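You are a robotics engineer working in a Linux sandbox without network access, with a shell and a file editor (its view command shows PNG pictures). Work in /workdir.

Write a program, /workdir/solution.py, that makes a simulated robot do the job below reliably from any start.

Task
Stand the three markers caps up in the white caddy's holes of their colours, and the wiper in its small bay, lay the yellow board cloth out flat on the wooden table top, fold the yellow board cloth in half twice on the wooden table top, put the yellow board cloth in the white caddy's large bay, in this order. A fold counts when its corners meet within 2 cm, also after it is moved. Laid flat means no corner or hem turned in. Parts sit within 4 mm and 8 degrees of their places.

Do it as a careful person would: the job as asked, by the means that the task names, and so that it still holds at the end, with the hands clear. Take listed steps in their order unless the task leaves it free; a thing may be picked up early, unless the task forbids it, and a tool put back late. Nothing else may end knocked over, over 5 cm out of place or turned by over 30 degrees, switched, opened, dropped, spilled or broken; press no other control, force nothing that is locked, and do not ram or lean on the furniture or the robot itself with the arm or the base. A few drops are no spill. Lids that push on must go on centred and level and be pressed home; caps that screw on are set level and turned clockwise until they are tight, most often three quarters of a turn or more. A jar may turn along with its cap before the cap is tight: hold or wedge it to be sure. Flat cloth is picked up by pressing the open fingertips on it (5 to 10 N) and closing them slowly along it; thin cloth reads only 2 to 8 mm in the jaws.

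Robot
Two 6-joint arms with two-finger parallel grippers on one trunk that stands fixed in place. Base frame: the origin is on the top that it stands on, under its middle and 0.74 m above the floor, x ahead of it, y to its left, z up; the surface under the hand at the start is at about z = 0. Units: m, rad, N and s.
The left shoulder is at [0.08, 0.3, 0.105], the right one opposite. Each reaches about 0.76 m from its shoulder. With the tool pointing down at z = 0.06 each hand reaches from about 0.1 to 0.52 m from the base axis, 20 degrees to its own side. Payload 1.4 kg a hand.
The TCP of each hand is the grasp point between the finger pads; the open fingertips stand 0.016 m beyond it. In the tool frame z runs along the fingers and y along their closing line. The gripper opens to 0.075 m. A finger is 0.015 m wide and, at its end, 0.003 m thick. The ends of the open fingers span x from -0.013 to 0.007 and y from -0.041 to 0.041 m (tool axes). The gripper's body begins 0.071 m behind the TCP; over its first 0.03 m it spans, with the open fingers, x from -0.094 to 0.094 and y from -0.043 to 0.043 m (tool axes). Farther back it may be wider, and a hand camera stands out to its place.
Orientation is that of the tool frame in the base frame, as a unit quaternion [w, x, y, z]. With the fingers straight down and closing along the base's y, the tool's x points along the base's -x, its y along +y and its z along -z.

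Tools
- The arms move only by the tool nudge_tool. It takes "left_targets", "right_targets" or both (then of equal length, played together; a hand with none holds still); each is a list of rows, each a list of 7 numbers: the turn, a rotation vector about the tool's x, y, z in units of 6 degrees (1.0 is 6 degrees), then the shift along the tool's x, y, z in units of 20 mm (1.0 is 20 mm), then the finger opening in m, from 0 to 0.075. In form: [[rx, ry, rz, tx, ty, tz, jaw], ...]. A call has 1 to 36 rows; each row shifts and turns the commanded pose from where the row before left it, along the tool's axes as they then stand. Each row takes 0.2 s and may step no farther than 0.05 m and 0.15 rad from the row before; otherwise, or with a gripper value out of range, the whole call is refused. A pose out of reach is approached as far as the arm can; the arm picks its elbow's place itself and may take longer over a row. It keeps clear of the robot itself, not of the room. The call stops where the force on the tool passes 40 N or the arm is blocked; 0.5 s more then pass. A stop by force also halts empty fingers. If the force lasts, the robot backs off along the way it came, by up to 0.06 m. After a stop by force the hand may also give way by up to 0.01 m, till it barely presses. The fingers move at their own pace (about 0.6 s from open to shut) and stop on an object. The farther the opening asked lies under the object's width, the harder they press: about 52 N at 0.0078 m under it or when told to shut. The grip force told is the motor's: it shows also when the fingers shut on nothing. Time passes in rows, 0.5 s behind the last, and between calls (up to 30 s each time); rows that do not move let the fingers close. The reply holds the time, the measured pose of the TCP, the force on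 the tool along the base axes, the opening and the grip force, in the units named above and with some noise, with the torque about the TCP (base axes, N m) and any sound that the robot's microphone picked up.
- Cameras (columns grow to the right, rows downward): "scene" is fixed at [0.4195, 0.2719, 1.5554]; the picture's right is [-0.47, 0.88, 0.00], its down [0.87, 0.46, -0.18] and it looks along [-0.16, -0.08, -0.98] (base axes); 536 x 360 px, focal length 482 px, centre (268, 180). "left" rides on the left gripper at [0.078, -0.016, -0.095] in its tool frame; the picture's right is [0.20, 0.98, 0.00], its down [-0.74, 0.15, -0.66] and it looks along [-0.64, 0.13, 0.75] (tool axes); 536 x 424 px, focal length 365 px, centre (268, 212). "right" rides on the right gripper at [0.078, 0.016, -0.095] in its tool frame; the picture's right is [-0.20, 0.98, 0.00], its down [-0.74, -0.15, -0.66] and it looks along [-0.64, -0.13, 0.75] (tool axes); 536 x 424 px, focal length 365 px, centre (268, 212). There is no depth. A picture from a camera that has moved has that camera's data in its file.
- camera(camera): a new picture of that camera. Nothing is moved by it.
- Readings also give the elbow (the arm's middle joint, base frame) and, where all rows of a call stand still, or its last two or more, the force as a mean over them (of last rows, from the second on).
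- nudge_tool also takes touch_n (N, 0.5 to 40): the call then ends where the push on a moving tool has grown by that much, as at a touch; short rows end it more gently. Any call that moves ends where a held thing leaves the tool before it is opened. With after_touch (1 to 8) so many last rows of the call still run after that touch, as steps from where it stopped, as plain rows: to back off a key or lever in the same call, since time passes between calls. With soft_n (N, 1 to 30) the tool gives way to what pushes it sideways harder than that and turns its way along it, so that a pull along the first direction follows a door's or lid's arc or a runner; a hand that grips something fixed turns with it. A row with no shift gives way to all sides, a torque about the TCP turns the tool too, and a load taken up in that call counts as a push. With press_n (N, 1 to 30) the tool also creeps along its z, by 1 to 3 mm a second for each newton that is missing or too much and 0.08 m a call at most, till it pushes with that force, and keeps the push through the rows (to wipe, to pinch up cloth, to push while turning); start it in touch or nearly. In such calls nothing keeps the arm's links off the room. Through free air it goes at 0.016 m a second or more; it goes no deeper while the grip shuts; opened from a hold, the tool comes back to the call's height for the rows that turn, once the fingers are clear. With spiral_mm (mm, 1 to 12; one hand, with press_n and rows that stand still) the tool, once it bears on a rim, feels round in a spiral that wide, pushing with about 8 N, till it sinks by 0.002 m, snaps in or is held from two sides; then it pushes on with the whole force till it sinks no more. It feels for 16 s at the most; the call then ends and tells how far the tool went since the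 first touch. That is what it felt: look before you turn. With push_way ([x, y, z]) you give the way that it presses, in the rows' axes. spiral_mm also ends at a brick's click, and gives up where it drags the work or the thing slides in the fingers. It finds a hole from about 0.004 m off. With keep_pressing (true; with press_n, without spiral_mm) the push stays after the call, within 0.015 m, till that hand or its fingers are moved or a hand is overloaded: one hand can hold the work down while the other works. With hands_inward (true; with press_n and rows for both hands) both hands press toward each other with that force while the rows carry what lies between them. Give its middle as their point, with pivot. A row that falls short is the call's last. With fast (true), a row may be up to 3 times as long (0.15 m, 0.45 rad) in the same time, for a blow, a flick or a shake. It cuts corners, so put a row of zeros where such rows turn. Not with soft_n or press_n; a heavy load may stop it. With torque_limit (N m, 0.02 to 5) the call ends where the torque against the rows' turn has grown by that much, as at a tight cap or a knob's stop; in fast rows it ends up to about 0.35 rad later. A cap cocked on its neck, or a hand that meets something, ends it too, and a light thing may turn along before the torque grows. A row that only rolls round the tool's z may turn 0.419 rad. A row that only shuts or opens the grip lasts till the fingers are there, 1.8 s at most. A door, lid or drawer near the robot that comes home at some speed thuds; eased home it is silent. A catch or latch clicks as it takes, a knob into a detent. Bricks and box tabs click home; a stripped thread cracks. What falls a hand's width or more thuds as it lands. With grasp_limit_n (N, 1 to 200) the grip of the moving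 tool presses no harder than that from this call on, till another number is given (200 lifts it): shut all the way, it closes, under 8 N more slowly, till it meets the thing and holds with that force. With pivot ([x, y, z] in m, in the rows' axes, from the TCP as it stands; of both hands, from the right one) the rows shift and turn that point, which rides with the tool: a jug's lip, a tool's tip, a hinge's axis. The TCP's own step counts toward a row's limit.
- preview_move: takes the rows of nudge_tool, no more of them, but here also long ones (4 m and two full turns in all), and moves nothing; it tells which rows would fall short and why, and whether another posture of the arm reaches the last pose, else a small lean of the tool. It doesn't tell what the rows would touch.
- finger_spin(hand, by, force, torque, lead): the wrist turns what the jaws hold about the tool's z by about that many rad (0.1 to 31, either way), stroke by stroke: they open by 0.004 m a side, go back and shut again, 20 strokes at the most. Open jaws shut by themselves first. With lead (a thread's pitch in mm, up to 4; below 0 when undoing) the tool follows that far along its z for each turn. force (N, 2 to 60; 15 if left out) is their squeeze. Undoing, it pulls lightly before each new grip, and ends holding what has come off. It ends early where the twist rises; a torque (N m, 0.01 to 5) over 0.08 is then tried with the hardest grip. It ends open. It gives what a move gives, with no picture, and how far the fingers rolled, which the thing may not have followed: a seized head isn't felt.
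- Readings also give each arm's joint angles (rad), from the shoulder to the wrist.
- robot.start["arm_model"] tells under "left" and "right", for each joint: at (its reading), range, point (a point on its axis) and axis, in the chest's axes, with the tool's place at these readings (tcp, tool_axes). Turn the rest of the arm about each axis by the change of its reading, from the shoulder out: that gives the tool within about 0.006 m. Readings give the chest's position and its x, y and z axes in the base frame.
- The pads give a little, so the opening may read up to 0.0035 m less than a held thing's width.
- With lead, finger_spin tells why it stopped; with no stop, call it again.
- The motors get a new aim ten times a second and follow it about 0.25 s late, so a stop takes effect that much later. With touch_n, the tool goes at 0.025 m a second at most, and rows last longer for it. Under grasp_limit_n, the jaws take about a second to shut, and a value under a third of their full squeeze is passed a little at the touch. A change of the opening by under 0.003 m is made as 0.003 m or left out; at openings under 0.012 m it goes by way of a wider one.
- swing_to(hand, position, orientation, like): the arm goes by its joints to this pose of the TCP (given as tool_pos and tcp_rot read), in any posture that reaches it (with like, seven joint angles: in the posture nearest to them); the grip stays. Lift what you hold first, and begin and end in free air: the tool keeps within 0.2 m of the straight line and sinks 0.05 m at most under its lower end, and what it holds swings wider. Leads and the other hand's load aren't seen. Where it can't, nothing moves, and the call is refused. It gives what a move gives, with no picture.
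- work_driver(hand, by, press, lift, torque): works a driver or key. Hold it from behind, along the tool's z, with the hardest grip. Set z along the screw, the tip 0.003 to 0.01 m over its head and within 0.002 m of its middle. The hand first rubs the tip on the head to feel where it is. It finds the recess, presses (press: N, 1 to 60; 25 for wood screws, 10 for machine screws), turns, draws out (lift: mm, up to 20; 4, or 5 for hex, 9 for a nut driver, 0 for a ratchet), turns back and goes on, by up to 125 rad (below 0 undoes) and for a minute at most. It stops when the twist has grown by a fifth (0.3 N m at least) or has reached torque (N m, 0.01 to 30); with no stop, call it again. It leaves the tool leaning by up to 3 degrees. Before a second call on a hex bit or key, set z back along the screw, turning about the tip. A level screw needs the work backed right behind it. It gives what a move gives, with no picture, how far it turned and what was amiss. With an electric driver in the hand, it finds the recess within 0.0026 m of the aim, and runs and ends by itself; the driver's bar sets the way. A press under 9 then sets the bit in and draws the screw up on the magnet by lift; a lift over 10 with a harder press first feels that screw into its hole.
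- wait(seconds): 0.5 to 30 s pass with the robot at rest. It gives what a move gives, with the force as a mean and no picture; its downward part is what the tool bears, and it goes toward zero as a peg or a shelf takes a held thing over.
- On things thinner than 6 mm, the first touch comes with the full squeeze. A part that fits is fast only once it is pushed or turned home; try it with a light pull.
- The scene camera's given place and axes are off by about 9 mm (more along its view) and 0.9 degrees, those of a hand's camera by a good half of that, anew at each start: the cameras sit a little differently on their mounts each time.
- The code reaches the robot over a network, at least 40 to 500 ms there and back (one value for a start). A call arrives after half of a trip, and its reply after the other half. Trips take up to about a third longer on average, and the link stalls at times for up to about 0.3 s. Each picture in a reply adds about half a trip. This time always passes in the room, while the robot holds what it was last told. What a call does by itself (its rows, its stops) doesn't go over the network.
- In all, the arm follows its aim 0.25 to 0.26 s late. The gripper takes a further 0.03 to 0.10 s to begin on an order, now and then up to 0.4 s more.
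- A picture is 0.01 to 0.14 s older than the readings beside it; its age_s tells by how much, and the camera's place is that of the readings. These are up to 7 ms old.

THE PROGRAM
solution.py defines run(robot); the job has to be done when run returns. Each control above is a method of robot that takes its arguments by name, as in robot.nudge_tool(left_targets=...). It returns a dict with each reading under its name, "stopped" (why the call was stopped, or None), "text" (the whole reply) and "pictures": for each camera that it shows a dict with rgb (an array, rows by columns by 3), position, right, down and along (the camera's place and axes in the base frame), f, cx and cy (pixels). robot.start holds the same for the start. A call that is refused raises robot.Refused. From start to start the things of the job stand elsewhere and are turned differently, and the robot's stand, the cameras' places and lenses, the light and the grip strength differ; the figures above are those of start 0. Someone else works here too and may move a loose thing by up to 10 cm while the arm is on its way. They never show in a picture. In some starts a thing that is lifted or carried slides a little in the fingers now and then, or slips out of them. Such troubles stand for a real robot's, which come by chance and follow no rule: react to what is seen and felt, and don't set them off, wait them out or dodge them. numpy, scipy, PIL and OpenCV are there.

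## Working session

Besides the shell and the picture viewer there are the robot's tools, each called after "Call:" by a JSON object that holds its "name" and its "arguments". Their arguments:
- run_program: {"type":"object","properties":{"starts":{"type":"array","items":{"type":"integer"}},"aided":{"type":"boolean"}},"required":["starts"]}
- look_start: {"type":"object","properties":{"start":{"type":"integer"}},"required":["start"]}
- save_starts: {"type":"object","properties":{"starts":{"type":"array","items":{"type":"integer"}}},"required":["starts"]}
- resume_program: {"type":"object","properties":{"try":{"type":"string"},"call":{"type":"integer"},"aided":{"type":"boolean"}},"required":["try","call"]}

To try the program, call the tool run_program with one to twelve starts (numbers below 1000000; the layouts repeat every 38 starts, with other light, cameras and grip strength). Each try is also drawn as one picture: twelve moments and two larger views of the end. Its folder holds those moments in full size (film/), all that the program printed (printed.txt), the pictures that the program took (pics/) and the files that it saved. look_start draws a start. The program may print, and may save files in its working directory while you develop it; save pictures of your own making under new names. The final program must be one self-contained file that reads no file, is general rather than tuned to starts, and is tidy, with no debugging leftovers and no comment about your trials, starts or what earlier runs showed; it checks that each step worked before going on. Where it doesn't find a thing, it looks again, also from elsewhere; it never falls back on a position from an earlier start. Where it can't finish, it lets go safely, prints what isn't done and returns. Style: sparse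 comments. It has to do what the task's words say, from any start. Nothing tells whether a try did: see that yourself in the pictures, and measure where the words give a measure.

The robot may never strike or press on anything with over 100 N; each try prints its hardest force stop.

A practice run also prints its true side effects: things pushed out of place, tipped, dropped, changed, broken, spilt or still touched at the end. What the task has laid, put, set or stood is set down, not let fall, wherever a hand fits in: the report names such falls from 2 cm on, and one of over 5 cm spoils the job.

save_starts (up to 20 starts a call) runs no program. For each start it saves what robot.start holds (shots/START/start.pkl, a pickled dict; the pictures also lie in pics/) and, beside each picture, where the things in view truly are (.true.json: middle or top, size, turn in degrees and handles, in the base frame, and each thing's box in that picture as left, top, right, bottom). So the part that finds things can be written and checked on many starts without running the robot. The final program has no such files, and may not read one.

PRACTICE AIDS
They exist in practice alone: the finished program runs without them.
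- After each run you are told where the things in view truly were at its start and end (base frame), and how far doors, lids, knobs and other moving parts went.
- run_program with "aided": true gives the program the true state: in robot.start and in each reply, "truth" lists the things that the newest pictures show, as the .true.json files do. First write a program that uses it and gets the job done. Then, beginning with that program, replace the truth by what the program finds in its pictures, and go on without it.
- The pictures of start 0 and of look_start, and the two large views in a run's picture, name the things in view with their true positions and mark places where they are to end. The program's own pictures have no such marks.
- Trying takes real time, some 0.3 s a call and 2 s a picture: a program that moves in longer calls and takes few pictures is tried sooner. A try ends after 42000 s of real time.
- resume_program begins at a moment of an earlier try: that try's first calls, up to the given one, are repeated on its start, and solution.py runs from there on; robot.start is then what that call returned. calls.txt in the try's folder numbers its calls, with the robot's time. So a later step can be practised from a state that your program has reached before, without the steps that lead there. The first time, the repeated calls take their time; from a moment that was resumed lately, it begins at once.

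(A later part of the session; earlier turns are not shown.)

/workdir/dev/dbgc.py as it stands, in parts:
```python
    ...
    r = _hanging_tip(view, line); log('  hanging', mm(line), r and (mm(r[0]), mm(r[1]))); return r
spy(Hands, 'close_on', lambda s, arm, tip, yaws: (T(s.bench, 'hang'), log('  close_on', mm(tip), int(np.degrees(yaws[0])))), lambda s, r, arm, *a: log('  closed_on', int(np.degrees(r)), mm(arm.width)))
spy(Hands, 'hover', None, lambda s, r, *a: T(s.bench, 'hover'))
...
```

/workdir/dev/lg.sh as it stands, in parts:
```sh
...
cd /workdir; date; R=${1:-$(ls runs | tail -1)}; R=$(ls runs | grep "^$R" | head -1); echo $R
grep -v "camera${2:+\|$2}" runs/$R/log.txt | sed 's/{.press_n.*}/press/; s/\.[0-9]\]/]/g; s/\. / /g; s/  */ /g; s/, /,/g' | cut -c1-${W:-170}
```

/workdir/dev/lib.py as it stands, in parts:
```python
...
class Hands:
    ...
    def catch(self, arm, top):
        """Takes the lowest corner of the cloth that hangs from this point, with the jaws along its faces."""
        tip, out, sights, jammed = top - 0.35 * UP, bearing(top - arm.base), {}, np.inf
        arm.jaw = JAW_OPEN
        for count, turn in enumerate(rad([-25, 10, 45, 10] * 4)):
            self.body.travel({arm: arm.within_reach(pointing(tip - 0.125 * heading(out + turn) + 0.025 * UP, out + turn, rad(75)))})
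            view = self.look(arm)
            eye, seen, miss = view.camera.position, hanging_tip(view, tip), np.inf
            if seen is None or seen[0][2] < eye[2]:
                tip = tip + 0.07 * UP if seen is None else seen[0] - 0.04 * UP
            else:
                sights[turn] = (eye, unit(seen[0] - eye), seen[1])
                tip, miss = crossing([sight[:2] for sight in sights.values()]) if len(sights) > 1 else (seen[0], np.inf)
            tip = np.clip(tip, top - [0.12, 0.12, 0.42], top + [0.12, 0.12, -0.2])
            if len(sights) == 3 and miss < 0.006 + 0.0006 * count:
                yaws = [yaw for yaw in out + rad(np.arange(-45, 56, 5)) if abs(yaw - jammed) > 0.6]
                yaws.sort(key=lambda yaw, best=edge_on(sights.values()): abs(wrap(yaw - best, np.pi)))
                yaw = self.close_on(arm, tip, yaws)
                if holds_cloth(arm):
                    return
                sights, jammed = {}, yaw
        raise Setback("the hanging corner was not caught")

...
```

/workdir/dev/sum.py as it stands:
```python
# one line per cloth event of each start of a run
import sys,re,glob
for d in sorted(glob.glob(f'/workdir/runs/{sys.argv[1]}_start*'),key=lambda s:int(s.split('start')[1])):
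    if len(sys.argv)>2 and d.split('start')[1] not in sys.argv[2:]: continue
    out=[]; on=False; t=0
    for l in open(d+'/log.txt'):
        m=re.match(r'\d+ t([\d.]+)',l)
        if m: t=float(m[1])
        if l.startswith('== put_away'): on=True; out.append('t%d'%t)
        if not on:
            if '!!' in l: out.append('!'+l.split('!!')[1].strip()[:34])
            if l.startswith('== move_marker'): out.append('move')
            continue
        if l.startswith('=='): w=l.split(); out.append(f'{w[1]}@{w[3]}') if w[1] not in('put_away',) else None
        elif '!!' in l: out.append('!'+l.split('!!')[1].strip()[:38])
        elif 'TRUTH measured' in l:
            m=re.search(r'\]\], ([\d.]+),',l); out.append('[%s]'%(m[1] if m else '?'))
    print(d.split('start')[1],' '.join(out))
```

Call:
{"name": "run_program", "arguments": {"starts": [33,34,35,36,37,38,39,40,41,42,43,44], "aided": true}}

```text
start 33: the program ran to its end; ended at 294 s after 176 calls; force stops 0; side effects: board cloth is still touched; picture: runs/053_start33/film.png
truly, at the start (base frame, m): red board marker middle [0.413, 0.382, 0.01], turned 93.0 degrees; green board marker middle [0.276, 0.275, 0.01], turned 113.0 degrees; blue board marker middle [0.383, 0.433, 0.01], turned 93.0 degrees; orange board wiper middle [0.406, 0.498, 0.015], turned 161.0 degrees; yellow board cloth middle [0.189, 0.436, 0.018], its own corners [[0.189, 0.353, 0.001], [0.083, 0.466, 0.002], [0.147, 0.486, 0.019], [0.291, 0.414, 0.001]], 29% lying open; wooden table top top [0.151, 0.035, 0.0], turned 90.0 degrees; white caddy's large bay top [0.36, 0.665, 0.005], turned 90.0 degrees; blue t-shirt middle [0.267, -0.162, 0.025], its own corners (two of the hem, then the upper outer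 ends) [[0.353, -0.161, 0.002], [0.269, -0.129, 0.014], [0.29, -0.261, 0.001], [0.283, -0.088, 0.001]], the middle of its top edge [0.201, -0.249, 0.003], 19% lying open; folded blue t-shirt middle [0.315, -0.532, 0.031], turned 91.0 degrees; folded blue t-shirt middle [0.307, -0.537, 0.01], turned 89.0 degrees; white caddy middle [0.303, 0.665, 0.025], turned 90.0 degrees
truly, at the end (base frame, m): red board marker middle [0.171, 0.606, 0.072], turned 3.0 degrees; green board marker middle [0.173, 0.665, 0.072], turned 0.0 degrees; blue board marker middle [0.173, 0.725, 0.072], turned -1.0 degrees; orange board wiper middle [0.228, 0.665, 0.02], turned -90.0 degrees; yellow board cloth middle [0.294, 0.249, 0.014], its own corners [[0.216, 0.099, 0.031], [0.472, 0.213, 0.001], [0.268, 0.369, 0.001], [0.151, 0.307, 0.004]], 58% lying open; white caddy's large bay top [0.36, 0.665, 0.005], turned 90.0 degrees; blue t-shirt middle [0.267, -0.162, 0.025], its own corners (two of the hem, then the upper outer ends) [[0.353, -0.161, 0.002], [0.269, -0.129, 0.014], [0.29, -0.261, 0.001], [0.283, -0.088, 0.001]], the middle of its top edge [0.201, -0.249, 0.003], 19% lying open
**k)
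             ~^^^^^^^^^^^^^^^
  File "solution.py", line 1778, in unfurl
    third = hands.find_tip(left, np.cross(unit(reach), UP), np.array([x + 0.08, y + 0.04, 0]))
  File "solution.py", line 2026, in g
    if after: after(self, r, *a, **k)
              ~~~~~^^^^^^^^^^^^^^^^^^
  File "solution.py", line 2043, in <lambda>
    spy(Hands, 'find_tip', None, lambda s, c, *a: (T(s.bench, 'tip'), log('  tip', desc(c))))
                                                                                   ~~~~^^^
  File "solution.py", line 2009, in desc
    return None if c is None else ((c.tip * 1000).astype(int)[:2], 'in', int(np.degrees(bearing(c.inward))), 'angle', int(np.degrees(c.angle)))
                                                                                                                                     ^^^^^^^
AttributeError: 'Corner' object has no attribute 'angle'

start 34: the program ran to its end; ended at 332 s after 168 calls; force stops 0; side effects: board cloth is still touched; picture: runs/053_start34/film.png
truly, at the start (base frame, m): red board marker middle [0.36, 0.276, 0.01], turned 79.0 degrees; green board marker middle [0.377, 0.372, 0.01], turned 78.0 degrees; blue board marker middle [0.41, 0.437, 0.01], turned 94.0 degrees; orange board wiper middle [0.394, 0.516, 0.015], turned -171.0 degrees; yellow board cloth middle [0.189, 0.436, 0.018], its own corners [[0.189, 0.353, 0.001], [0.083, 0.466, 0.002], [0.147, 0.486, 0.019], [0.291, 0.414, 0.001]], 29% lying open; wooden table top top [0.151, 0.035, 0.0], turned 90.0 degrees; white caddy's large bay top [0.36, 0.665, 0.005], turned 90.0 degrees; blue t-shirt middle [0.267, -0.162, 0.025], its own corners (two of the hem, then the upper outer ends) [[0.353, -0.161,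 0.002], [0.269, -0.129, 0.014], [0.29, -0.261, 0.001], [0.283, -0.088, 0.001]], the middle of its top edge [0.201, -0.249, 0.003], 19% lying open; folded blue t-shirt middle [0.315, -0.532, 0.031], turned 91.0 degrees; folded blue t-shirt middle [0.307, -0.537, 0.01], turned 89.0 degrees; white caddy middle [0.303, 0.665, 0.025], turned 90.0 degrees
truly, at the end (base frame, m): red board marker middle [0.174, 0.605, 0.072], turned 4.0 degrees; blue board marker middle [0.174, 0.725, 0.072], turned 5.0 degrees; orange board wiper middle [0.232, 0.666, 0.02], turned -91.0 degrees; yellow board cloth middle [0.25, 0.212, 0.013], its own corners [[0.173, 0.152, 0.001], [0.206, 0.06, 0.027], [0.224, 0.119, 0.001], [0.304, 0.365, 0.009]], 33% lying open; wooden table top top [0.151, 0.035, 0.0], turned 90.0 degrees; white caddy's large bay top [0.361, 0.665, 0.005], turned 90.0 degrees; blue t-shirt middle [0.267, -0.162, 0.025], its own corners (two of the hem, then the upper outer ends) [[0.353, -0.161, 0.002], [0.269, -0.129, 0.014], [0.29, -0.261, 0.001], [0.283, -0.088, 0.001]], the middle of its top edge [0.201, -0.249, 0.003], 19% lying open
**k)
             ~^^^^^^^^^^^^^^^
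  File "solution.py", line 1778, in unfurl
    third = hands.find_tip(left, np.cross(unit(reach), UP), np.array([x + 0.08, y + 0.04, 0]))
  File "solution.py", line 2026, in g
    if after: after(self, r, *a, **k)
              ~~~~~^^^^^^^^^^^^^^^^^^
  File "solution.py", line 2043, in <lambda>
    spy(Hands, 'find_tip', None, lambda s, c, *a: (T(s.bench, 'tip'), log('  tip', desc(c))))
                                                                                   ~~~~^^^
  File "solution.py", line 2009, in desc
    return None if c is None else ((c.tip * 1000).astype(int)[:2], 'in', int(np.degrees(bearing(c.inward))), 'angle', int(np.degrees(c.angle)))
                                                                                                                                     ^^^^^^^
AttributeError: 'Corner' object has no attribute 'angle'

start 35: the program ran to its end; ended at 360 s after 210 calls; force stops 0; side effects: board cloth is still touched; picture: runs/053_start35/film.png
truly, at the start (base frame, m): red board marker middle [0.378, 0.392, 0.01], turned 90.0 degrees; green board marker middle [0.293, 0.279, 0.01], turned 85.0 degrees; blue board marker middle [0.28, 0.336, 0.01], turned 86.0 degrees; orange board wiper middle [0.335, 0.504, 0.015], turned 178.0 degrees; yellow board cloth middle [0.189, 0.436, 0.018], its own corners [[0.189, 0.353, 0.001], [0.083, 0.466, 0.002], [0.147, 0.486, 0.019], [0.291, 0.414, 0.001]], 29% lying open; wooden table top top [0.151, 0.035, 0.0], turned 90.0 degrees; white caddy's large bay top [0.36, 0.665, 0.005], turned 90.0 degrees; blue t-shirt middle [0.267, -0.162, 0.025], its own corners (two of the hem, then the upper outer ends) [[0.353, -0.161, 0.002], [0.269, -0.129, 0.014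], [0.29, -0.261, 0.001], [0.283, -0.088, 0.001]], the middle of its top edge [0.201, -0.249, 0.003], 19% lying open; folded blue t-shirt middle [0.315, -0.532, 0.031], turned 91.0 degrees; folded blue t-shirt middle [0.307, -0.537, 0.01], turned 89.0 degrees; white caddy middle [0.303, 0.665, 0.025], turned 90.0 degrees
truly, at the end (base frame, m): red board marker middle [0.173, 0.606, 0.072], turned -1.0 degrees; green board marker middle [0.173, 0.666, 0.072], turned -1.0 degrees; blue board marker middle [0.173, 0.726, 0.072], turned 1.0 degrees; orange board wiper middle [0.231, 0.665, 0.02], turned -90.0 degrees; yellow board cloth middle [0.255, 0.224, 0.015], its own corners [[0.234, 0.103, 0.015], [0.207, 0.066, 0.047], [0.17, 0.232, 0.001], [0.265, 0.347, 0.018]], 36% lying open; white caddy's large bay top [0.36, 0.665, 0.005], turned 90.0 degrees; blue t-shirt middle [0.267, -0.162, 0.025], its own corners (two of the hem, then the upper outer ends) [[0.353, -0.161, 0.002], [0.269, -0.129, 0.014], [0.29, -0.261, 0.001], [0.283, -0.088, 0.001]], the middle of its top edge [0.201, -0.249, 0.003], 19% lying open
**k)
             ~^^^^^^^^^^^^^^^
  File "solution.py", line 1778, in unfurl
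    third = hands.find_tip(left, np.cross(unit(reach), UP), np.array([x + 0.08, y + 0.04, 0]))
  File "solution.py", line 2026, in g
    if after: after(self, r, *a, **k)
              ~~~~~^^^^^^^^^^^^^^^^^^
  File "solution.py", line 2043, in <lambda>
    spy(Hands, 'find_tip', None, lambda s, c, *a: (T(s.bench, 'tip'), log('  tip', desc(c))))
                                                                                   ~~~~^^^
  File "solution.py", line 2009, in desc
    return None if c is None else ((c.tip * 1000).astype(int)[:2], 'in', int(np.degrees(bearing(c.inward))), 'angle', int(np.degrees(c.angle)))
                                                                                                                                     ^^^^^^^
AttributeError: 'Corner' object has no attribute 'angle'

start 36: the program ran to its end; ended at 291 s after 178 calls; force stops 0; side effects: board cloth is still touched; picture: runs/053_start36/film.png
truly, at the start (base frame, m): red board marker middle [0.378, 0.388, 0.01], turned 93.0 degrees; green board marker middle [0.357, 0.267, 0.01], turned 130.0 degrees; blue board marker middle [0.381, 0.442, 0.01], turned 101.0 degrees; orange board wiper middle [0.39, 0.51, 0.015], turned -171.0 degrees; yellow board cloth middle [0.189, 0.436, 0.018], its own corners [[0.189, 0.353, 0.001], [0.083, 0.466, 0.002], [0.147, 0.486, 0.019], [0.291, 0.414, 0.001]], 29% lying open; wooden table top top [0.151, 0.035, 0.0], turned 90.0 degrees; white caddy's large bay top [0.36, 0.665, 0.005], turned 90.0 degrees; white caddy middle [0.303, 0.665, 0.025], turned 90.0 degrees; blue t-shirt middle [0.267, -0.162, 0.025], its own corners (two of the hem, then the upper outer ends) [[0.353, -0.161, 0.002],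 [0.269, -0.129, 0.014], [0.29, -0.261, 0.001], [0.283, -0.088, 0.001]], the middle of its top edge [0.201, -0.249, 0.003], 19% lying open; folded blue t-shirt middle [0.315, -0.532, 0.031], turned 91.0 degrees; folded blue t-shirt middle [0.307, -0.537, 0.01], turned 89.0 degrees
truly, at the end (base frame, m): red board marker middle [0.173, 0.602, 0.072], turned 3.0 degrees; green board marker middle [0.172, 0.662, 0.072], turned 7.0 degrees; blue board marker middle [0.172, 0.724, 0.072], turned 4.0 degrees; orange board wiper middle [0.23, 0.664, 0.02], turned -89.0 degrees; yellow board cloth middle [0.275, 0.23, 0.014], its own corners [[0.447, 0.199, 0.001], [0.207, 0.056, 0.04], [0.271, 0.206, 0.014], [0.312, 0.304, 0.006]], 53% lying open; white caddy's large bay top [0.36, 0.664, 0.005], turned 90.0 degrees; blue t-shirt middle [0.267, -0.162, 0.025], its own corners (two of the hem, then the upper outer ends) [[0.353, -0.161, 0.002], [0.269, -0.129, 0.014], [0.29, -0.261, 0.001], [0.283, -0.088, 0.001]], the middle of its top edge [0.201, -0.249, 0.003], 19% lying open
**k)
             ~^^^^^^^^^^^^^^^
  File "solution.py", line 1778, in unfurl
    third = hands.find_tip(left, np.cross(unit(reach), UP), np.array([x + 0.08, y + 0.04, 0]))
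  File "solution.py", line 2026, in g
    if after: after(self, r, *a, **k)
              ~~~~~^^^^^^^^^^^^^^^^^^
  File "solution.py", line 2043, in <lambda>
    spy(Hands, 'find_tip', None, lambda s, c, *a: (T(s.bench, 'tip'), log('  tip', desc(c))))
                                                                                   ~~~~^^^
  File "solution.py", line 2009, in desc
    return None if c is None else ((c.tip * 1000).astype(int)[:2], 'in', int(np.degrees(bearing(c.inward))), 'angle', int(np.degrees(c.angle)))
                                                                                                                                     ^^^^^^^
AttributeError: 'Corner' object has no attribute 'angle'

start 37: the program ran to its end; ended at 283 s after 175 calls; force stops 0; side effects: board cloth is still touched; picture: runs/053_start37/film.png
truly, at the start (base frame, m): red board marker middle [0.412, 0.387, 0.01], turned 87.0 degrees; green board marker middle [0.342, 0.31, 0.01], turned 66.0 degrees; blue board marker middle [0.383, 0.433, 0.01], turned 93.0 degrees; orange board wiper middle [0.352, 0.502, 0.015], turned -164.0 degrees; yellow board cloth middle [0.189, 0.436, 0.018], its own corners [[0.189, 0.353, 0.001], [0.083, 0.466, 0.002], [0.147, 0.486, 0.019], [0.291, 0.414, 0.001]], 29% lying open; wooden table top top [0.151, 0.035, 0.0], turned 90.0 degrees; white caddy's large bay top [0.36, 0.665, 0.005], turned 90.0 degrees; blue t-shirt middle [0.267, -0.162, 0.025], its own corners (two of the hem, then the upper outer ends) [[0.353, -0.161, 0.002], [0.269, -0.129, 0.014], [0.29, -0.261, 0.001], [0.283, -0.088, 0.001]], the middle of its top edge [0.201, -0.249, 0.003], 19% lying open; folded blue t-shirt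 middle [0.315, -0.532, 0.031], turned 91.0 degrees; folded blue t-shirt middle [0.307, -0.537, 0.01], turned 89.0 degrees; white caddy middle [0.303, 0.665, 0.025], turned 90.0 degrees
truly, at the end (base frame, m): red board marker middle [0.174, 0.604, 0.072], turned 3.0 degrees; green board marker middle [0.174, 0.665, 0.072], turned 9.0 degrees; blue board marker middle [0.174, 0.725, 0.072], turned 6.0 degrees; orange board wiper middle [0.23, 0.665, 0.02], turned -90.0 degrees; yellow board cloth middle [0.276, 0.2, 0.013], its own corners [[0.354, 0.132, 0.001], [0.205, 0.048, 0.033], [0.44, 0.192, 0.001], [0.263, 0.349, 0.015]], 50% lying open; wooden table top top [0.151, 0.035, 0.0], turned 90.0 degrees; white caddy's large bay top [0.361, 0.665, 0.005], turned 90.0 degrees; blue t-shirt middle [0.267, -0.162, 0.025], its own corners (two of the hem, then the upper outer ends) [[0.353, -0.161, 0.002], [0.269, -0.129, 0.014], [0.29, -0.261, 0.001], [0.283, -0.088, 0.001]], the middle of its top edge [0.201, -0.249, 0.003], 19% lying open
**k)
             ~^^^^^^^^^^^^^^^
  File "solution.py", line 1778, in unfurl
    third = hands.find_tip(left, np.cross(unit(reach), UP), np.array([x + 0.08, y + 0.04, 0]))
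  File "solution.py", line 2026, in g
    if after: after(self, r, *a, **k)
              ~~~~~^^^^^^^^^^^^^^^^^^
  File "solution.py", line 2043, in <lambda>
    spy(Hands, 'find_tip', None, lambda s, c, *a: (T(s.bench, 'tip'), log('  tip', desc(c))))
                                                                                   ~~~~^^^
  File "solution.py", line 2009, in desc
    return None if c is None else ((c.tip * 1000).astype(int)[:2], 'in', int(np.degrees(bearing(c.inward))), 'angle', int(np.degrees(c.angle)))
                                                                                                                                     ^^^^^^^
AttributeError: 'Corner' object has no attribute 'angle'

start 38: the program ran to its end; ended at 616 s after 333 calls; force stops 0; side effects: none; picture: runs/053_start38/film.png
truly, at the start (base frame, m): red board marker middle [0.282, 0.277, 0.01], turned 80.0 degrees; green board marker middle [0.368, 0.357, 0.01], turned 111.0 degrees; blue board marker middle [0.403, 0.426, 0.01], turned 84.0 degrees; orange board wiper middle [0.375, 0.5, 0.015], turned 173.0 degrees; yellow board cloth middle [0.189, 0.436, 0.018], its own corners [[0.189, 0.353, 0.001], [0.083, 0.466, 0.002], [0.147, 0.486, 0.019], [0.291, 0.414, 0.001]], 29% lying open; wooden table top top [0.151, 0.035, 0.0], turned 90.0 degrees; white caddy's large bay top [0.36, 0.665, 0.005], turned 90.0 degrees; blue t-shirt middle [0.267, -0.162, 0.025], its own corners (two of the hem, then the upper outer ends) [[0.353, -0.161, 0.002], [0.269, -0.129, 0.014], [0.29, -0.261, 0.001], [0.283, -0.088, 0.001]], the middle of its top edge [0.201, -0.249, 0.003], 19% lying open; folded blue t-shirt middle [0.315, -0.532, 0.031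], turned 91.0 degrees; folded blue t-shirt middle [0.307, -0.537, 0.01], turned 89.0 degrees; white caddy middle [0.303, 0.665, 0.025], turned 90.0 degrees
truly, at the end (base frame, m): red board marker middle [0.17, 0.609, 0.072], turned 35.0 degrees; green board marker middle [0.169, 0.669, 0.072], turned 3.0 degrees; blue board marker middle [0.166, 0.73, 0.072], turned 7.0 degrees; orange board wiper middle [0.327, 0.625, 0.02], turned -166.0 degrees; yellow board cloth middle [0.189, 0.436, 0.018], its own corners [[0.189, 0.353, 0.001], [0.083, 0.466, 0.002], [0.147, 0.486, 0.019], [0.291, 0.414, 0.001]], 29% lying open; wooden table top top [0.151, 0.035, 0.0], turned 90.0 degrees; white caddy's large bay top [0.356, 0.675, 0.005], turned 92.0 degrees; blue t-shirt middle [0.267, -0.162, 0.025], its own corners (two of the hem, then the upper outer ends) [[0.353, -0.161, 0.002], [0.269, -0.129, 0.014], [0.29, -0.261, 0.001], [0.283, -0.088, 0.001]], the middle of its top edge [0.201, -0.249, 0.003], 19% lying open; white caddy middle [0.299, 0.674, 0.025], turned 92.0 degrees; folded blue t-shirt middle [0.315, -0.532, 0.031], turned 91.0 degrees; folded blue t-shirt middle [0.307, -0.537, 0.01], turned 89.0 degrees
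Stopped: the wiper could not be put in its place. Not done: putting the wiper in its bay; spreading, folding and stowing the cloth.

start 39: the program ran to its end; ended at 347 s after 189 calls; force stops 0; side effects: board cloth is still touched; picture: runs/053_start39/film.png
truly, at the start (base frame, m): red board marker middle [0.383, 0.388, 0.01], turned 88.0 degrees; green board marker middle [0.388, 0.323, 0.01], turned 108.0 degrees; blue board marker middle [0.411, 0.447, 0.01], turned 89.0 degrees; orange board wiper middle [0.356, 0.516, 0.015], turned 166.0 degrees; yellow board cloth middle [0.189, 0.436, 0.018], its own corners [[0.189, 0.353, 0.001], [0.083, 0.466, 0.002], [0.147, 0.486, 0.019], [0.291, 0.414, 0.001]], 29% lying open; wooden table top top [0.151, 0.035, 0.0], turned 90.0 degrees; white caddy's large bay top [0.36, 0.665, 0.005], turned 90.0 degrees; white caddy middle [0.303, 0.665, 0.025], turned 90.0 degrees; blue t-shirt middle [0.267, -0.162, 0.025], its own corners (two of the hem, then the upper outer ends) [[0.353, -0.161, 0.002], [0.269, -0.129, 0.014], [0.29, -0.261, 0.001], [0.283, -0.088, 0.001]], the middle of its top edge [0.201, -0.249, 0.003], 19% lying open; folded blue t-shirt middle [0.315, -0.532, 0.031], turned 91.0 degrees; folded blue t-shirt middle [0.307, -0.537, 0.01], turned 89.0 degrees
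truly, at the end (base frame, m): red board marker middle [0.173, 0.605, 0.072], turned 3.0 degrees; green board marker middle [0.172, 0.666, 0.072], turned 3.0 degrees; blue board marker middle [0.171, 0.726, 0.072], turned 3.0 degrees; orange board wiper middle [0.23, 0.666, 0.02], turned -90.0 degrees; yellow board cloth middle [0.275, 0.207, 0.025], its own corners [[0.428, 0.214, 0.001], [0.235, 0.315, 0.028], [0.347, 0.12, 0.001], [0.219, 0.076, 0.023]], 42% lying open; wooden table top top [0.151, 0.035, 0.0], turned 90.0 degrees; white caddy's large bay top [0.36, 0.665, 0.005], turned 90.0 degrees; blue t-shirt middle [0.267, -0.162, 0.025], its own corners (two of the hem, then the upper outer ends) [[0.353, -0.161, 0.002], [0.269, -0.129, 0.014], [0.29, -0.261, 0.001], [0.283, -0.088, 0.001]], the middle of its top edge [0.201, -0.249, 0.003], 19% lying open
**k)
             ~^^^^^^^^^^^^^^^
  File "solution.py", line 1778, in unfurl
    third = hands.find_tip(left, np.cross(unit(reach), UP), np.array([x + 0.08, y + 0.04, 0]))
  File "solution.py", line 2026, in g
    if after: after(self, r, *a, **k)
              ~~~~~^^^^^^^^^^^^^^^^^^
  File "solution.py", line 2043, in <lambda>
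    spy(Hands, 'find_tip', None, lambda s, c, *a: (T(s.bench, 'tip'), log('  tip', desc(c))))
                                                                                   ~~~~^^^
  File "solution.py", line 2009, in desc
    return None if c is None else ((c.tip * 1000).astype(int)[:2], 'in', int(np.degrees(bearing(c.inward))), 'angle', int(np.degrees(c.angle)))
                                                                                                                                     ^^^^^^^
AttributeError: 'Corner' object has no attribute 'angle'

start 40: the program ran to its end; ended at 481 s after 234 calls; force stops 0; side effects: board cloth is still touched; picture: runs/053_start40/film.png
truly, at the start (base frame, m): red board marker middle [0.373, 0.25, 0.01], turned 82.0 degrees; green board marker middle [0.33, 0.354, 0.01], turned 105.0 degrees; blue board marker middle [0.38, 0.418, 0.01], turned 88.0 degrees; orange board wiper middle [0.347, 0.489, 0.015], turned 177.0 degrees; yellow board cloth middle [0.189, 0.436, 0.018], its own corners [[0.189, 0.353, 0.001], [0.083, 0.466, 0.002], [0.147, 0.486, 0.019], [0.291, 0.414, 0.001]], 29% lying open; wooden table top top [0.151, 0.035, 0.0], turned 90.0 degrees; white caddy's large bay top [0.36, 0.665, 0.005], turned 90.0 degrees; blue t-shirt middle [0.267, -0.162, 0.025], its own corners (two of the hem, then the upper outer ends) [[0.353, -0.161, 0.002], [0.269, -0.129, 0.014], [0.29, -0.261, 0.001], [0.283, -0.088, 0.001]], the middle of its top edge [0.201, -0.249, 0.003], 19% lying open; folded blue t-shirt middle [0.315, -0.532, 0.031], turned 91.0 degrees; folded blue t-shirt middle [0.307, -0.537, 0.01], turned 89.0 degrees; white caddy middle [0.303, 0.665, 0.025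], turned 90.0 degrees
truly, at the end (base frame, m): red board marker middle [0.173, 0.604, 0.072], turned 3.0 degrees; green board marker middle [0.173, 0.664, 0.072], turned 5.0 degrees; blue board marker middle [0.172, 0.725, 0.072], turned 7.0 degrees; orange board wiper middle [0.23, 0.664, 0.02], turned -89.0 degrees; yellow board cloth middle [0.302, 0.2, 0.01], its own corners [[0.204, 0.045, 0.038], [0.398, 0.168, 0.011], [0.287, 0.408, 0.01], [0.452, 0.169, 0.001]], 54% lying open; wooden table top top [0.151, 0.035, 0.0], turned 90.0 degrees; white caddy's large bay top [0.36, 0.665, 0.005], turned 90.0 degrees; blue t-shirt middle [0.267, -0.162, 0.025], its own corners (two of the hem, then the upper outer ends) [[0.353, -0.161, 0.002], [0.269, -0.129, 0.014], [0.29, -0.261, 0.001], [0.283, -0.088, 0.001]], the middle of its top edge [0.201, -0.249, 0.003], 19% lying open
**k)
             ~^^^^^^^^^^^^^^^
  File "solution.py", line 1778, in unfurl
    third = hands.find_tip(left, np.cross(unit(reach), UP), np.array([x + 0.08, y + 0.04, 0]))
  File "solution.py", line 2026, in g
    if after: after(self, r, *a, **k)
              ~~~~~^^^^^^^^^^^^^^^^^^
  File "solution.py", line 2043, in <lambda>
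    spy(Hands, 'find_tip', None, lambda s, c, *a: (T(s.bench, 'tip'), log('  tip', desc(c))))
                                                                                   ~~~~^^^
  File "solution.py", line 2009, in desc
    return None if c is None else ((c.tip * 1000).astype(int)[:2], 'in', int(np.degrees(bearing(c.inward))), 'angle', int(np.degrees(c.angle)))
                                                                                                                                     ^^^^^^^
AttributeError: 'Corner' object has no attribute 'angle'

start 41: the program ran to its end; ended at 359 s after 183 calls; force stops 0; side effects: board cloth is still touched; picture: runs/053_start41/film.png
truly, at the start (base frame, m): red board marker middle [0.311, 0.286, 0.01], turned 88.0 degrees; green board marker middle [0.401, 0.379, 0.01], turned 79.0 degrees; blue board marker middle [0.386, 0.459, 0.01], turned 90.0 degrees; orange board wiper middle [0.406, 0.526, 0.015], turned -180.0 degrees; yellow board cloth middle [0.189, 0.436, 0.018], its own corners [[0.189, 0.353, 0.001], [0.083, 0.466, 0.002], [0.147, 0.486, 0.019], [0.291, 0.414, 0.001]], 29% lying open; wooden table top top [0.151, 0.035, 0.0], turned 90.0 degrees; white caddy's large bay top [0.36, 0.665, 0.005], turned 90.0 degrees; white caddy middle [0.303, 0.665, 0.025], turned 90.0 degrees; blue t-shirt middle [0.267, -0.162, 0.025], its own corners (two of the hem, then the upper outer ends) [[0.353, -0.161, 0.002], [0.269, -0.129, 0.014], [0.29, -0.261, 0.001], [0.283, -0.088, 0.001]], the middle of its top edge [0.201, -0.249, 0.003], 19% lying open; folded blue t-shirt middle [0.315, -0.532, 0.031], turned 91.0 degrees; folded blue t-shirt middle [0.307, -0.537,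 0.01], turned 89.0 degrees
truly, at the end (base frame, m): red board marker middle [0.171, 0.606, 0.072], turned 0.0 degrees; green board marker middle [0.172, 0.665, 0.072], turned -7.0 degrees; blue board marker middle [0.172, 0.725, 0.072], turned 0.0 degrees; orange board wiper middle [0.229, 0.666, 0.02], turned -90.0 degrees; yellow board cloth middle [0.285, 0.211, 0.009], its own corners [[0.452, 0.194, 0.001], [0.207, 0.047, 0.025], [0.376, 0.203, 0.001], [0.214, 0.333, 0.014]], 52% lying open; wooden table top top [0.151, 0.035, 0.0], turned 90.0 degrees; white caddy's large bay top [0.36, 0.665, 0.005], turned 90.0 degrees; blue t-shirt middle [0.267, -0.162, 0.025], its own corners (two of the hem, then the upper outer ends) [[0.353, -0.161, 0.002], [0.269, -0.129, 0.014], [0.29, -0.261, 0.001], [0.283, -0.088, 0.001]], the middle of its top edge [0.201, -0.249, 0.003], 19% lying open
**k)
             ~^^^^^^^^^^^^^^^
  File "solution.py", line 1778, in unfurl
    third = hands.find_tip(left, np.cross(unit(reach), UP), np.array([x + 0.08, y + 0.04, 0]))
  File "solution.py", line 2026, in g
    if after: after(self, r, *a, **k)
              ~~~~~^^^^^^^^^^^^^^^^^^
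  File "solution.py", line 2043, in <lambda>
    spy(Hands, 'find_tip', None, lambda s, c, *a: (T(s.bench, 'tip'), log('  tip', desc(c))))
                                                                                   ~~~~^^^
  File "solution.py", line 2009, in desc
    return None if c is None else ((c.tip * 1000).astype(int)[:2], 'in', int(np.degrees(bearing(c.inward))), 'angle', int(np.degrees(c.angle)))
                                                                                                                                     ^^^^^^^
AttributeError: 'Corner' object has no attribute 'angle'

start 42: the program ran to its end; ended at 252 s after 160 calls; force stops 0; side effects: board cloth is still touched; picture: runs/053_start42/film.png
truly, at the start (base frame, m): red board marker middle [0.392, 0.389, 0.01], turned 90.0 degrees; green board marker middle [0.328, 0.244, 0.01], turned 131.0 degrees; blue board marker middle [0.364, 0.343, 0.01], turned 95.0 degrees; orange board wiper middle [0.385, 0.527, 0.015], turned 177.0 degrees; yellow board cloth middle [0.189, 0.436, 0.018], its own corners [[0.189, 0.353, 0.001], [0.083, 0.466, 0.002], [0.147, 0.486, 0.019], [0.291, 0.414, 0.001]], 29% lying open; wooden table top top [0.151, 0.035, 0.0], turned 90.0 degrees; white caddy's large bay top [0.36, 0.665, 0.005], turned 90.0 degrees; blue t-shirt middle [0.267, -0.162, 0.025], its own corners (two of the hem, then the upper outer ends) [[0.353, -0.161, 0.002], [0.269, -0.129, 0.014], [0.29, -0.261, 0.001], [0.283, -0.088, 0.001]], the middle of its top edge [0.201, -0.249, 0.003], 19% lying open; folded blue t-shirt middle [0.315, -0.532, 0.031], turned 91.0 degrees; folded blue t-shirt middle [0.307, -0.537, 0.01], turned 89.0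 degrees; white caddy middle [0.303, 0.665, 0.025], turned 90.0 degrees
truly, at the end (base frame, m): red board marker middle [0.173, 0.606, 0.072], turned 3.0 degrees; green board marker middle [0.173, 0.666, 0.072], turned 4.0 degrees; blue board marker middle [0.173, 0.727, 0.072], turned 3.0 degrees; orange board wiper middle [0.231, 0.665, 0.02], turned -90.0 degrees; yellow board cloth middle [0.289, 0.242, 0.015], its own corners [[0.209, 0.085, 0.037], [0.459, 0.192, 0.001], [0.349, 0.343, 0.001], [0.208, 0.254, 0.003]], 54% lying open; white caddy's large bay top [0.361, 0.665, 0.005], turned 90.0 degrees; blue t-shirt middle [0.267, -0.162, 0.025], its own corners (two of the hem, then the upper outer ends) [[0.353, -0.161, 0.002], [0.269, -0.129, 0.014], [0.29, -0.261, 0.001], [0.283, -0.088, 0.001]], the middle of its top edge [0.201, -0.249, 0.003], 19% lying open
**k)
             ~^^^^^^^^^^^^^^^
  File "solution.py", line 1778, in unfurl
    third = hands.find_tip(left, np.cross(unit(reach), UP), np.array([x + 0.08, y + 0.04, 0]))
  File "solution.py", line 2026, in g
    if after: after(self, r, *a, **k)
              ~~~~~^^^^^^^^^^^^^^^^^^
  File "solution.py", line 2043, in <lambda>
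    spy(Hands, 'find_tip', None, lambda s, c, *a: (T(s.bench, 'tip'), log('  tip', desc(c))))
                                                                                   ~~~~^^^
  File "solution.py", line 2009, in desc
    return None if c is None else ((c.tip * 1000).astype(int)[:2], 'in', int(np.degrees(bearing(c.inward))), 'angle', int(np.degrees(c.angle)))
                                                                                                                                     ^^^^^^^
AttributeError: 'Corner' object has no attribute 'angle'

start 43: the program ran to its end; ended at 365 s after 229 calls; force stops 0; side effects: board cloth is still touched; picture: runs/053_start43/film.png
truly, at the start (base frame, m): red board marker middle [0.355, 0.266, 0.01], turned 74.0 degrees; green board marker middle [0.321, 0.34, 0.01], turned 80.0 degrees; blue board marker middle [0.409, 0.423, 0.01], turned 71.0 degrees; orange board wiper middle [0.398, 0.514, 0.015], turned 180.0 degrees; yellow board cloth middle [0.189, 0.436, 0.018], its own corners [[0.189, 0.353, 0.001], [0.083, 0.466, 0.002], [0.147, 0.486, 0.019], [0.291, 0.414, 0.001]], 29% lying open; wooden table top top [0.151, 0.035, 0.0], turned 90.0 degrees; white caddy's large bay top [0.36, 0.665, 0.005], turned 90.0 degrees; blue t-shirt middle [0.267, -0.162, 0.025], its own corners (two of the hem, then the upper outer ends) [[0.353, -0.161, 0.002], [0.269, -0.129, 0.014], [0.29, -0.261, 0.001], [0.283, -0.088, 0.001]], the middle of its top edge [0.201, -0.249, 0.003], 19% lying open; folded blue t-shirt middle [0.315, -0.532, 0.031], turned 91.0 degrees; folded blue t-shirt middle [0.307, -0.537, 0.01], turned 89.0 degrees; white caddy middle [0.303, 0.665, 0.025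], turned 90.0 degrees
truly, at the end (base frame, m): red board marker middle [0.172, 0.604, 0.072], turned 3.0 degrees; green board marker middle [0.172, 0.663, 0.072], turned -2.0 degrees; blue board marker middle [0.172, 0.723, 0.072], turned 0.0 degrees; orange board wiper middle [0.228, 0.665, 0.02], turned -90.0 degrees; yellow board cloth middle [0.272, 0.231, 0.011], its own corners [[0.43, 0.216, 0.001], [0.2, 0.383, 0.001], [0.215, 0.231, 0.024], [0.209, 0.076, 0.022]], 49% lying open; wooden table top top [0.151, 0.035, 0.0], turned 90.0 degrees; white caddy's large bay top [0.36, 0.665, 0.005], turned 90.0 degrees; blue t-shirt middle [0.267, -0.162, 0.025], its own corners (two of the hem, then the upper outer ends) [[0.353, -0.161, 0.002], [0.269, -0.129, 0.014], [0.29, -0.261, 0.001], [0.283, -0.088, 0.001]], the middle of its top edge [0.201, -0.249, 0.003], 19% lying open
**k)
             ~^^^^^^^^^^^^^^^
  File "solution.py", line 1778, in unfurl
    third = hands.find_tip(left, np.cross(unit(reach), UP), np.array([x + 0.08, y + 0.04, 0]))
  File "solution.py", line 2026, in g
    if after: after(self, r, *a, **k)
              ~~~~~^^^^^^^^^^^^^^^^^^
  File "solution.py", line 2043, in <lambda>
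    spy(Hands, 'find_tip', None, lambda s, c, *a: (T(s.bench, 'tip'), log('  tip', desc(c))))
                                                                                   ~~~~^^^
  File "solution.py", line 2009, in desc
    return None if c is None else ((c.tip * 1000).astype(int)[:2], 'in', int(np.degrees(bearing(c.inward))), 'angle', int(np.degrees(c.angle)))
                                                                                                                                     ^^^^^^^
AttributeError: 'Corner' object has no attribute 'angle'

start 44: the program ran to its end; ended at 423 s after 256 calls; force stops 0; side effects: board cloth is still touched; picture: runs/053_start44/film.png
truly, at the start (base frame, m): red board marker middle [0.384, 0.384, 0.01], turned 95.0 degrees; green board marker middle [0.336, 0.247, 0.01], turned 107.0 degrees; blue board marker middle [0.371, 0.32, 0.01], turned 105.0 degrees; orange board wiper middle [0.34, 0.507, 0.015], turned -178.0 degrees; yellow board cloth middle [0.189, 0.436, 0.018], its own corners [[0.189, 0.353, 0.001], [0.083, 0.466, 0.002], [0.147, 0.486, 0.019], [0.291, 0.414, 0.001]], 29% lying open; wooden table top top [0.151, 0.035, 0.0], turned 90.0 degrees; white caddy's large bay top [0.36, 0.665, 0.005], turned 90.0 degrees; blue t-shirt middle [0.267, -0.162, 0.025], its own corners (two of the hem, then the upper outer ends) [[0.353, -0.161, 0.002], [0.269, -0.129, 0.014], [0.29, -0.261, 0.001], [0.283, -0.088, 0.001]], the middle of its top edge [0.201, -0.249, 0.003], 19% lying open; folded blue t-shirt middle [0.315, -0.532, 0.031], turned 91.0 degrees; folded blue t-shirt middle [0.307, -0.537, 0.01], turned 89.0 degrees; white caddy middle [0.303, 0.665, 0.025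], turned 90.0 degrees
truly, at the end (base frame, m): red board marker middle [0.173, 0.604, 0.072], turned -1.0 degrees; green board marker middle [0.173, 0.664, 0.072], turned -7.0 degrees; blue board marker middle [0.173, 0.723, 0.072], turned -4.0 degrees; orange board wiper middle [0.228, 0.664, 0.02], turned -90.0 degrees; yellow board cloth middle [0.281, 0.196, 0.012], its own corners [[0.366, 0.135, 0.001], [0.213, 0.054, 0.024], [0.444, 0.2, 0.001], [0.246, 0.348, 0.005]], 49% lying open; wooden table top top [0.151, 0.035, 0.0], turned 90.0 degrees; white caddy's large bay top [0.36, 0.665, 0.005], turned 90.0 degrees; blue t-shirt middle [0.267, -0.162, 0.025], its own corners (two of the hem, then the upper outer ends) [[0.353, -0.161, 0.002], [0.269, -0.129, 0.014], [0.29, -0.261, 0.001], [0.283, -0.088, 0.001]], the middle of its top edge [0.201, -0.249, 0.003], 19% lying open
**k)
             ~^^^^^^^^^^^^^^^
  File "solution.py", line 1778, in unfurl
    third = hands.find_tip(left, np.cross(unit(reach), UP), np.array([x + 0.08, y + 0.04, 0]))
  File "solution.py", line 2026, in g
    if after: after(self, r, *a, **k)
              ~~~~~^^^^^^^^^^^^^^^^^^
  File "solution.py", line 2043, in <lambda>
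    spy(Hands, 'find_tip', None, lambda s, c, *a: (T(s.bench, 'tip'), log('  tip', desc(c))))
                                                                                   ~~~~^^^
  File "solution.py", line 2009, in desc
    return None if c is None else ((c.tip * 1000).astype(int)[:2], 'in', int(np.degrees(bearing(c.inward))), 'angle', int(np.degrees(c.angle)))
                                                                                                                                     ^^^^^^^
AttributeError: 'Corner' object has no attribute 'angle'
```

```bash
cd /workdir; sed -i "s/, 'angle', int(np.degrees(c.angle)))/, c.is_square)/" dev/dbg.py
python3 dev/sum.py 053; for s in 33 34 35 36 37 39 40 41 42 43 44; do echo -n "$s: "; grep -h "VARIANT\|hanging\|close_on\|closed_on\|TRUTH hang" runs/053_start$s/log.txt | sed 's/VARIANT unfurl//; s/  hanging.*None/N/; s/  hanging.*, \([0-9]*\))/w\1/; s/  TRUTH hang .*//; s/  close_on/ C/; s/  closed_on/->/' | tr '\n' ' '; echo; done
```

```text
33 t210 [0.29] spread@130 unfurl@130
34 t251 [0.29] spread@133 unfurl@133
35 move move t286 [0.29] spread@173 unfurl@173
36 !pick_marker a thing has moved t224 [0.29] spread@147 unfurl@147
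37 t214 [0.29] spread@143 unfurl@143
38 !pick_marker a thing has moved move !seat_wiper the wiper did not go in !seat_wiper the wiper did not go in !seat_wiper the wiper did not go in !seat_wiper the wiper did not go in !seat_wiper the wiper did not go in !seat_wiper the wiper did not go in
39 t213 [0.29] spread@124 unfurl@124 !carry the cloth slipped out set_down@146 [0.26] spread@156 unfurl@156
40 t253 [0.29] spread@130 unfurl@130 !catch the hanging corner was not caugh set_down@188 [0.22] spread@203 unfurl@203
41 !pick_marker a thing has moved !pick_marker a thing has moved t276 [0.29] spread@150 unfurl@150
42 t194 [0.29] spread@129 unfurl@129
43 !pick_marker a thing has moved t210 [0.29] spread@143 unfurl@143 !carry the arm fell short set_down@180 [0.31] spread@195 unfurl@195
44 !seat_wiper the wiper did not go in !seat_wiper the wiper did not go in t358 [0.29] spread@225 unfurl@225
33:  {'offset': -40} w36 w47 w42   C [416, 89, 323] 9 -> 14 75 w47 w46 w47 w42   C [417, 89, 323] 109 -> 99 1 
34:  {'offset': 40} w36 w19 w15   C [425, 103, 229] 79 -> 79 1 
35:  {'offset': 40} w50 w45 w14   C [385, 131, 264] 110 -> 105 2 
36:  {'offset': -40} w45 w18 w36   C [362, 98, 261] 70 -> 70 2 
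37:  {'offset': 0} w35 w17 w13   C [399, 127, 204] 79 -> 79 2 
39:  {'offset': 40} w43 w38 w45   C [355, 198, 265] 10 -> 110 1  {'offset': -40} w17 w29 w59   C [401, 61, 291] 25 -> 25 2 
40:  {'offset': 40} w42 w28 w21 w27 w42 w27 w1   C [347, 145, 249] 95 -> 95 75 w25 w41 w26 w15   C [346, 150, 254] 60 -> 60 75 w21 w38 w20 w7   C [341, 146, 249] 95 -> 95 75 w7   !! catch the hanging corner was not caught  {'offset': 40} w13 w31 w39   C [331, 127, 206] 14 -> 14 2 
41:  {'offset': 0} w28 w8 w35 w16   C [385, 67, 212] 44 -> 44 1 
42:  {'offset': -40} w55 w21 w14   C [357, 103, 317] 85 -> 85 2 
43:  {'offset': 40} w47 w37 w16   C [343, 146, 247] 109 -> 109 75 w30 w44 w33 w9   C [340, 150, 245] 74 -> 74 4  {'offset': 40} w39 w37 w22   C [386, 125, 283] 109 -> 104 2 
44:  {'offset': 0} w29 w11 w21   C [406, 122, 206] 64 -> 64 2 
```

```bash
cd /workdir; awk '/== pick_wiper/{f=1} f' runs/053_start38/log.txt | grep -v camera | sed 's/{.press_n.*}/press/; s/\. / /g; s/  */ /g' | cut -c1-130 | head -90
```

```text
== pick_wiper call 114 05:31:23
115 t246.0 l29 [321.3 505.1 126.5] w75.0 g0 f-1 roll0.5 
 fit 116 wiper_edges 0.86 91 [370.9 496.7 -3.7] [-0 0 -6.7]
117 t248.6 l4 [360.8 499.3 55.4] w57.0 g0 f2 roll-0.3 
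 fit 118 wiper_edges 0.88 90 [374.2 496.9 -5 ] [-0.3 0.2 -6.4]
119 t251.5 l5 [364.9 498.2 50.1] w57.0 g0 f1 roll0.1 
 miss 0.5 dz 4.1
120 t253.5 l5 [364.8 498.4 45.8] w57.0 g0 f2 roll-0.4 
 miss 0.5 dz -0.3
121 t255.4 l4 [363.7 497.7 26.2] w57.0 g0 f0 roll-0.6 {'touch_n': 6} 
122 t257.5 l1 [362.9 497.1 24.1] w41.1 g52 f-1 roll-0.6 
== seat_wiper call 122 05:31:58
123 t260.4 l16 [339.9 541.7 84.9] w0.0 g40 f0 roll-0.1 stopped in row 7 (left hand): the held thing left the tool; the comman 
124 t263.4 l10 [230.9 649.6 67.5] w0.0 g40 f-2 roll0.6 
 !! seat_wiper the wiper did not go in
== put_back call 125 05:32:11
126 t265.6 l1 [230.3 650.1 67.6] w36.0 g0 f0 roll0.6 
== pick_wiper call 127 05:32:15
128 t270.6 l16 [330.8 529.1 126.6] w75.0 g0 f-1 roll0.4 
 fit 129 wiper_edges 0.90 91 [349.7 529.3 -2.3] [-0 0 2.]
130 t273.3 l4 [341.3 525.6 54.6] w57.0 g0 f1 roll-0.5 
 fit 131 wiper_edges 0.86 85 [350.9 531 -3.2] [-0.1 1.1 2.5]
132 t276.1 l5 [341.8 531.7 52.1] w57.0 g0 f1 roll0.1 
 miss 1.1 dz 4.1
133 t278.0 l5 [340.6 531.4 48.3] w57.0 g0 f1 roll0.1 
 miss 1.2 dz 0.3
134 t279.9 l4 [342.6 530.6 27.6] w57.0 g0 f1 roll-0.1 {'touch_n': 6} 
135 t282.0 l1 [342.8 530.2 27.6] w41.1 g52 f1 roll0.0 
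== seat_wiper call 135 05:32:39
136 t286.0 l15 [286.1 651.3 82.7] w41.1 g52 f0 roll1.1 
137 t287.9 l4 [230.6 654.8 67 ] w41.0 g51 f0 roll1.4 
 fit 138 wiper_edges 0.92 61 [-0.5 0.2 34.5] [ 0.3 -164.6 -0.1]
 fit 138 caddy_edges 0.72 69 [297.3 664.9 -0.7] [0.3 0.7 0.8]
 miss 5.0 dz 11.8
139 t290.3 l3 [228.7 653.7 66.4] w41.0 g52 f0 roll0.6 
140 t292.3 l5 [227.4 654.6 61.1] w41.0 g51 f-0 roll0.5 
 miss 2.6 dz 5.9
141 t294.4 l5 [226 653 51.9] w41.0 g51 f-1 roll0.5 
 miss 1.2 dz -3.3
 fit 142 wiper_edges 0.97 65 [-1.2 0.4 35.5] [ 0.7 -165.4 -0.5]
 fit 142 caddy_edges 0.74 64 [296.5 665.6 -0.8] [0.1 0.6 1.1]
 miss 2.1 dz -4.1
143 t297.2 l5 [224 654.1 56 ] w41.0 g51 f-3 roll1.3 
 miss 1.6 dz -0.0
144 t299.2 l5 [225.7 654.7 58.4] w41.0 g52 f2 roll0.8 
 miss 1.3 dz 2.4
 fit 145 wiper_edges 1.00 66 [-1.2 0.4 35.6] [ 0.6 -165.3 -0.7]
 fit 145 caddy_edges 0.66 62 [296.6 665.3 -0.7] [0.2 0.6 1 ]
 miss 1.3 dz 2.2
146 t302.0 l4 [225.6 654.3 48.7] w41.0 g51 f1 roll0.6 {'touch_n': 6} stopped in row 4 (left hand): the force on the tool changed b
147 t303.6 l3 [224.1 652.5 59.1] w41.0 g51 f-1 roll1.2 
 fit 148 wiper_edges 0.97 65 [-1.2 0.4 35.6] [ 0.4 -165.4 -0.7]
 fit 148 caddy_edges 0.71 68 [296.7 665.2 -0.6] [0.3 0.7 0.9]
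 miss 2.6 dz 2.8
149 t306.4 l5 [225.9 655.1 63.6] w41.0 g51 f-0 roll1.1 
 miss 2.0 dz 7.3
150 t308.4 l5 [225.8 653.5 55 ] w41.0 g52 f-1 roll1.1 
 miss 0.5 dz -1.4
 fit 151 wiper_edges 0.98 65 [-1.2 0.3 35.5] [ 0.6 -165.5 -0.9]
 fit 151 caddy_edges 0.76 69 [296.4 665.5 -0.7] [0.3 0.7 1 ]
 miss 1.3 dz -1.3
152 t311.2 l4 [224.2 652.3 48.7] w41.0 g51 f-1 roll1.0 {'touch_n': 6} stopped in row 4 (left hand): the force on the tool changed 
153 t312.9 l3 [224.6 653.3 59.1] w41.0 g52 f-1 roll1.3 
 fit 154 wiper_edges 1.00 66 [-1.2 0.3 35.5] [ 0.4 -165.5 -0.9]
 fit 154 caddy_edges 0.69 66 [297.5 664.7 -0.2] [0.2 0.6 0.8]
 miss 1.7 dz 2.6
155 t315.9 l4 [225.4 654.7 48.8] w41.0 g51 f-0 roll1.1 {'touch_n': 6} stopped in row 4 (left hand): the force on the tool changed 
156 t317.5 l3 [225.4 653.3 58.7] w41.0 g52 f-1 roll1.3 
 fit 157 wiper_edges 0.97 65 [-1.2 0.4 35.5] [ 0.3 -165.4 -0.9]
 fit 157 caddy_edges 0.76 72 [298.2 664.2 -0.5] [0.2 0.5 0.7]
 miss 2.0 dz 2.5
158 t320.4 l5 [227.6 653.9 63.8] w41.0 g52 f0 roll0.9 
 miss 1.9 dz 7.6
159 t322.4 l5 [227.4 652.2 55.6] w41.0 g51 f-1 roll1.2 
 miss 1.1 dz -0.6
 fit 160 wiper_edges 1.00 66 [-1.2 0.3 35.6] [ 0.5 -165.4 -0.9]
 fit 160 caddy_edges 0.69 62 [296.1 665.6 -1 ] [0.2 0.7 1 ]
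 miss 3.3 dz -0.4
161 t325.3 l5 [223.2 654.6 56.8] w41.0 g51 f0 roll1.3 
 miss 2.0 dz 0.8
162 t327.3 l5 [224.9 653.5 54.6] w41.0 g51 f-0 roll1.2 
 miss 0.5 dz -1.4
 fit 163 wiper_edges 0.98 65 [-1.2 0.4 35.5] [ 0.4 -165.4 -0.9]
 fit 163 caddy_edges 0.67 63 [298 664.6 -1.2] [0.3 0.7 0.9]
 miss 2.0 dz -1.2
164 t330.1 l4 [225.3 653.2 48.5] w41.0 g52 f0 roll1.3 {'touch_n': 6} stopped in row 4 (left hand): the force on the tool changed b
165 t331.7 l3 [227.1 652.3 58.6] w41.0 g51 f-1 roll1.4 
 fit 166 wiper_edges 0.99 66 [-1.2 0.4 35.6] [ 0.4 -165.4 -0.8]
 fit 166 caddy_edges 0.66 64 [298.1 664.4 -0.5] [0.3 0.6 0.7]
 miss 1.2 dz 2.3
```

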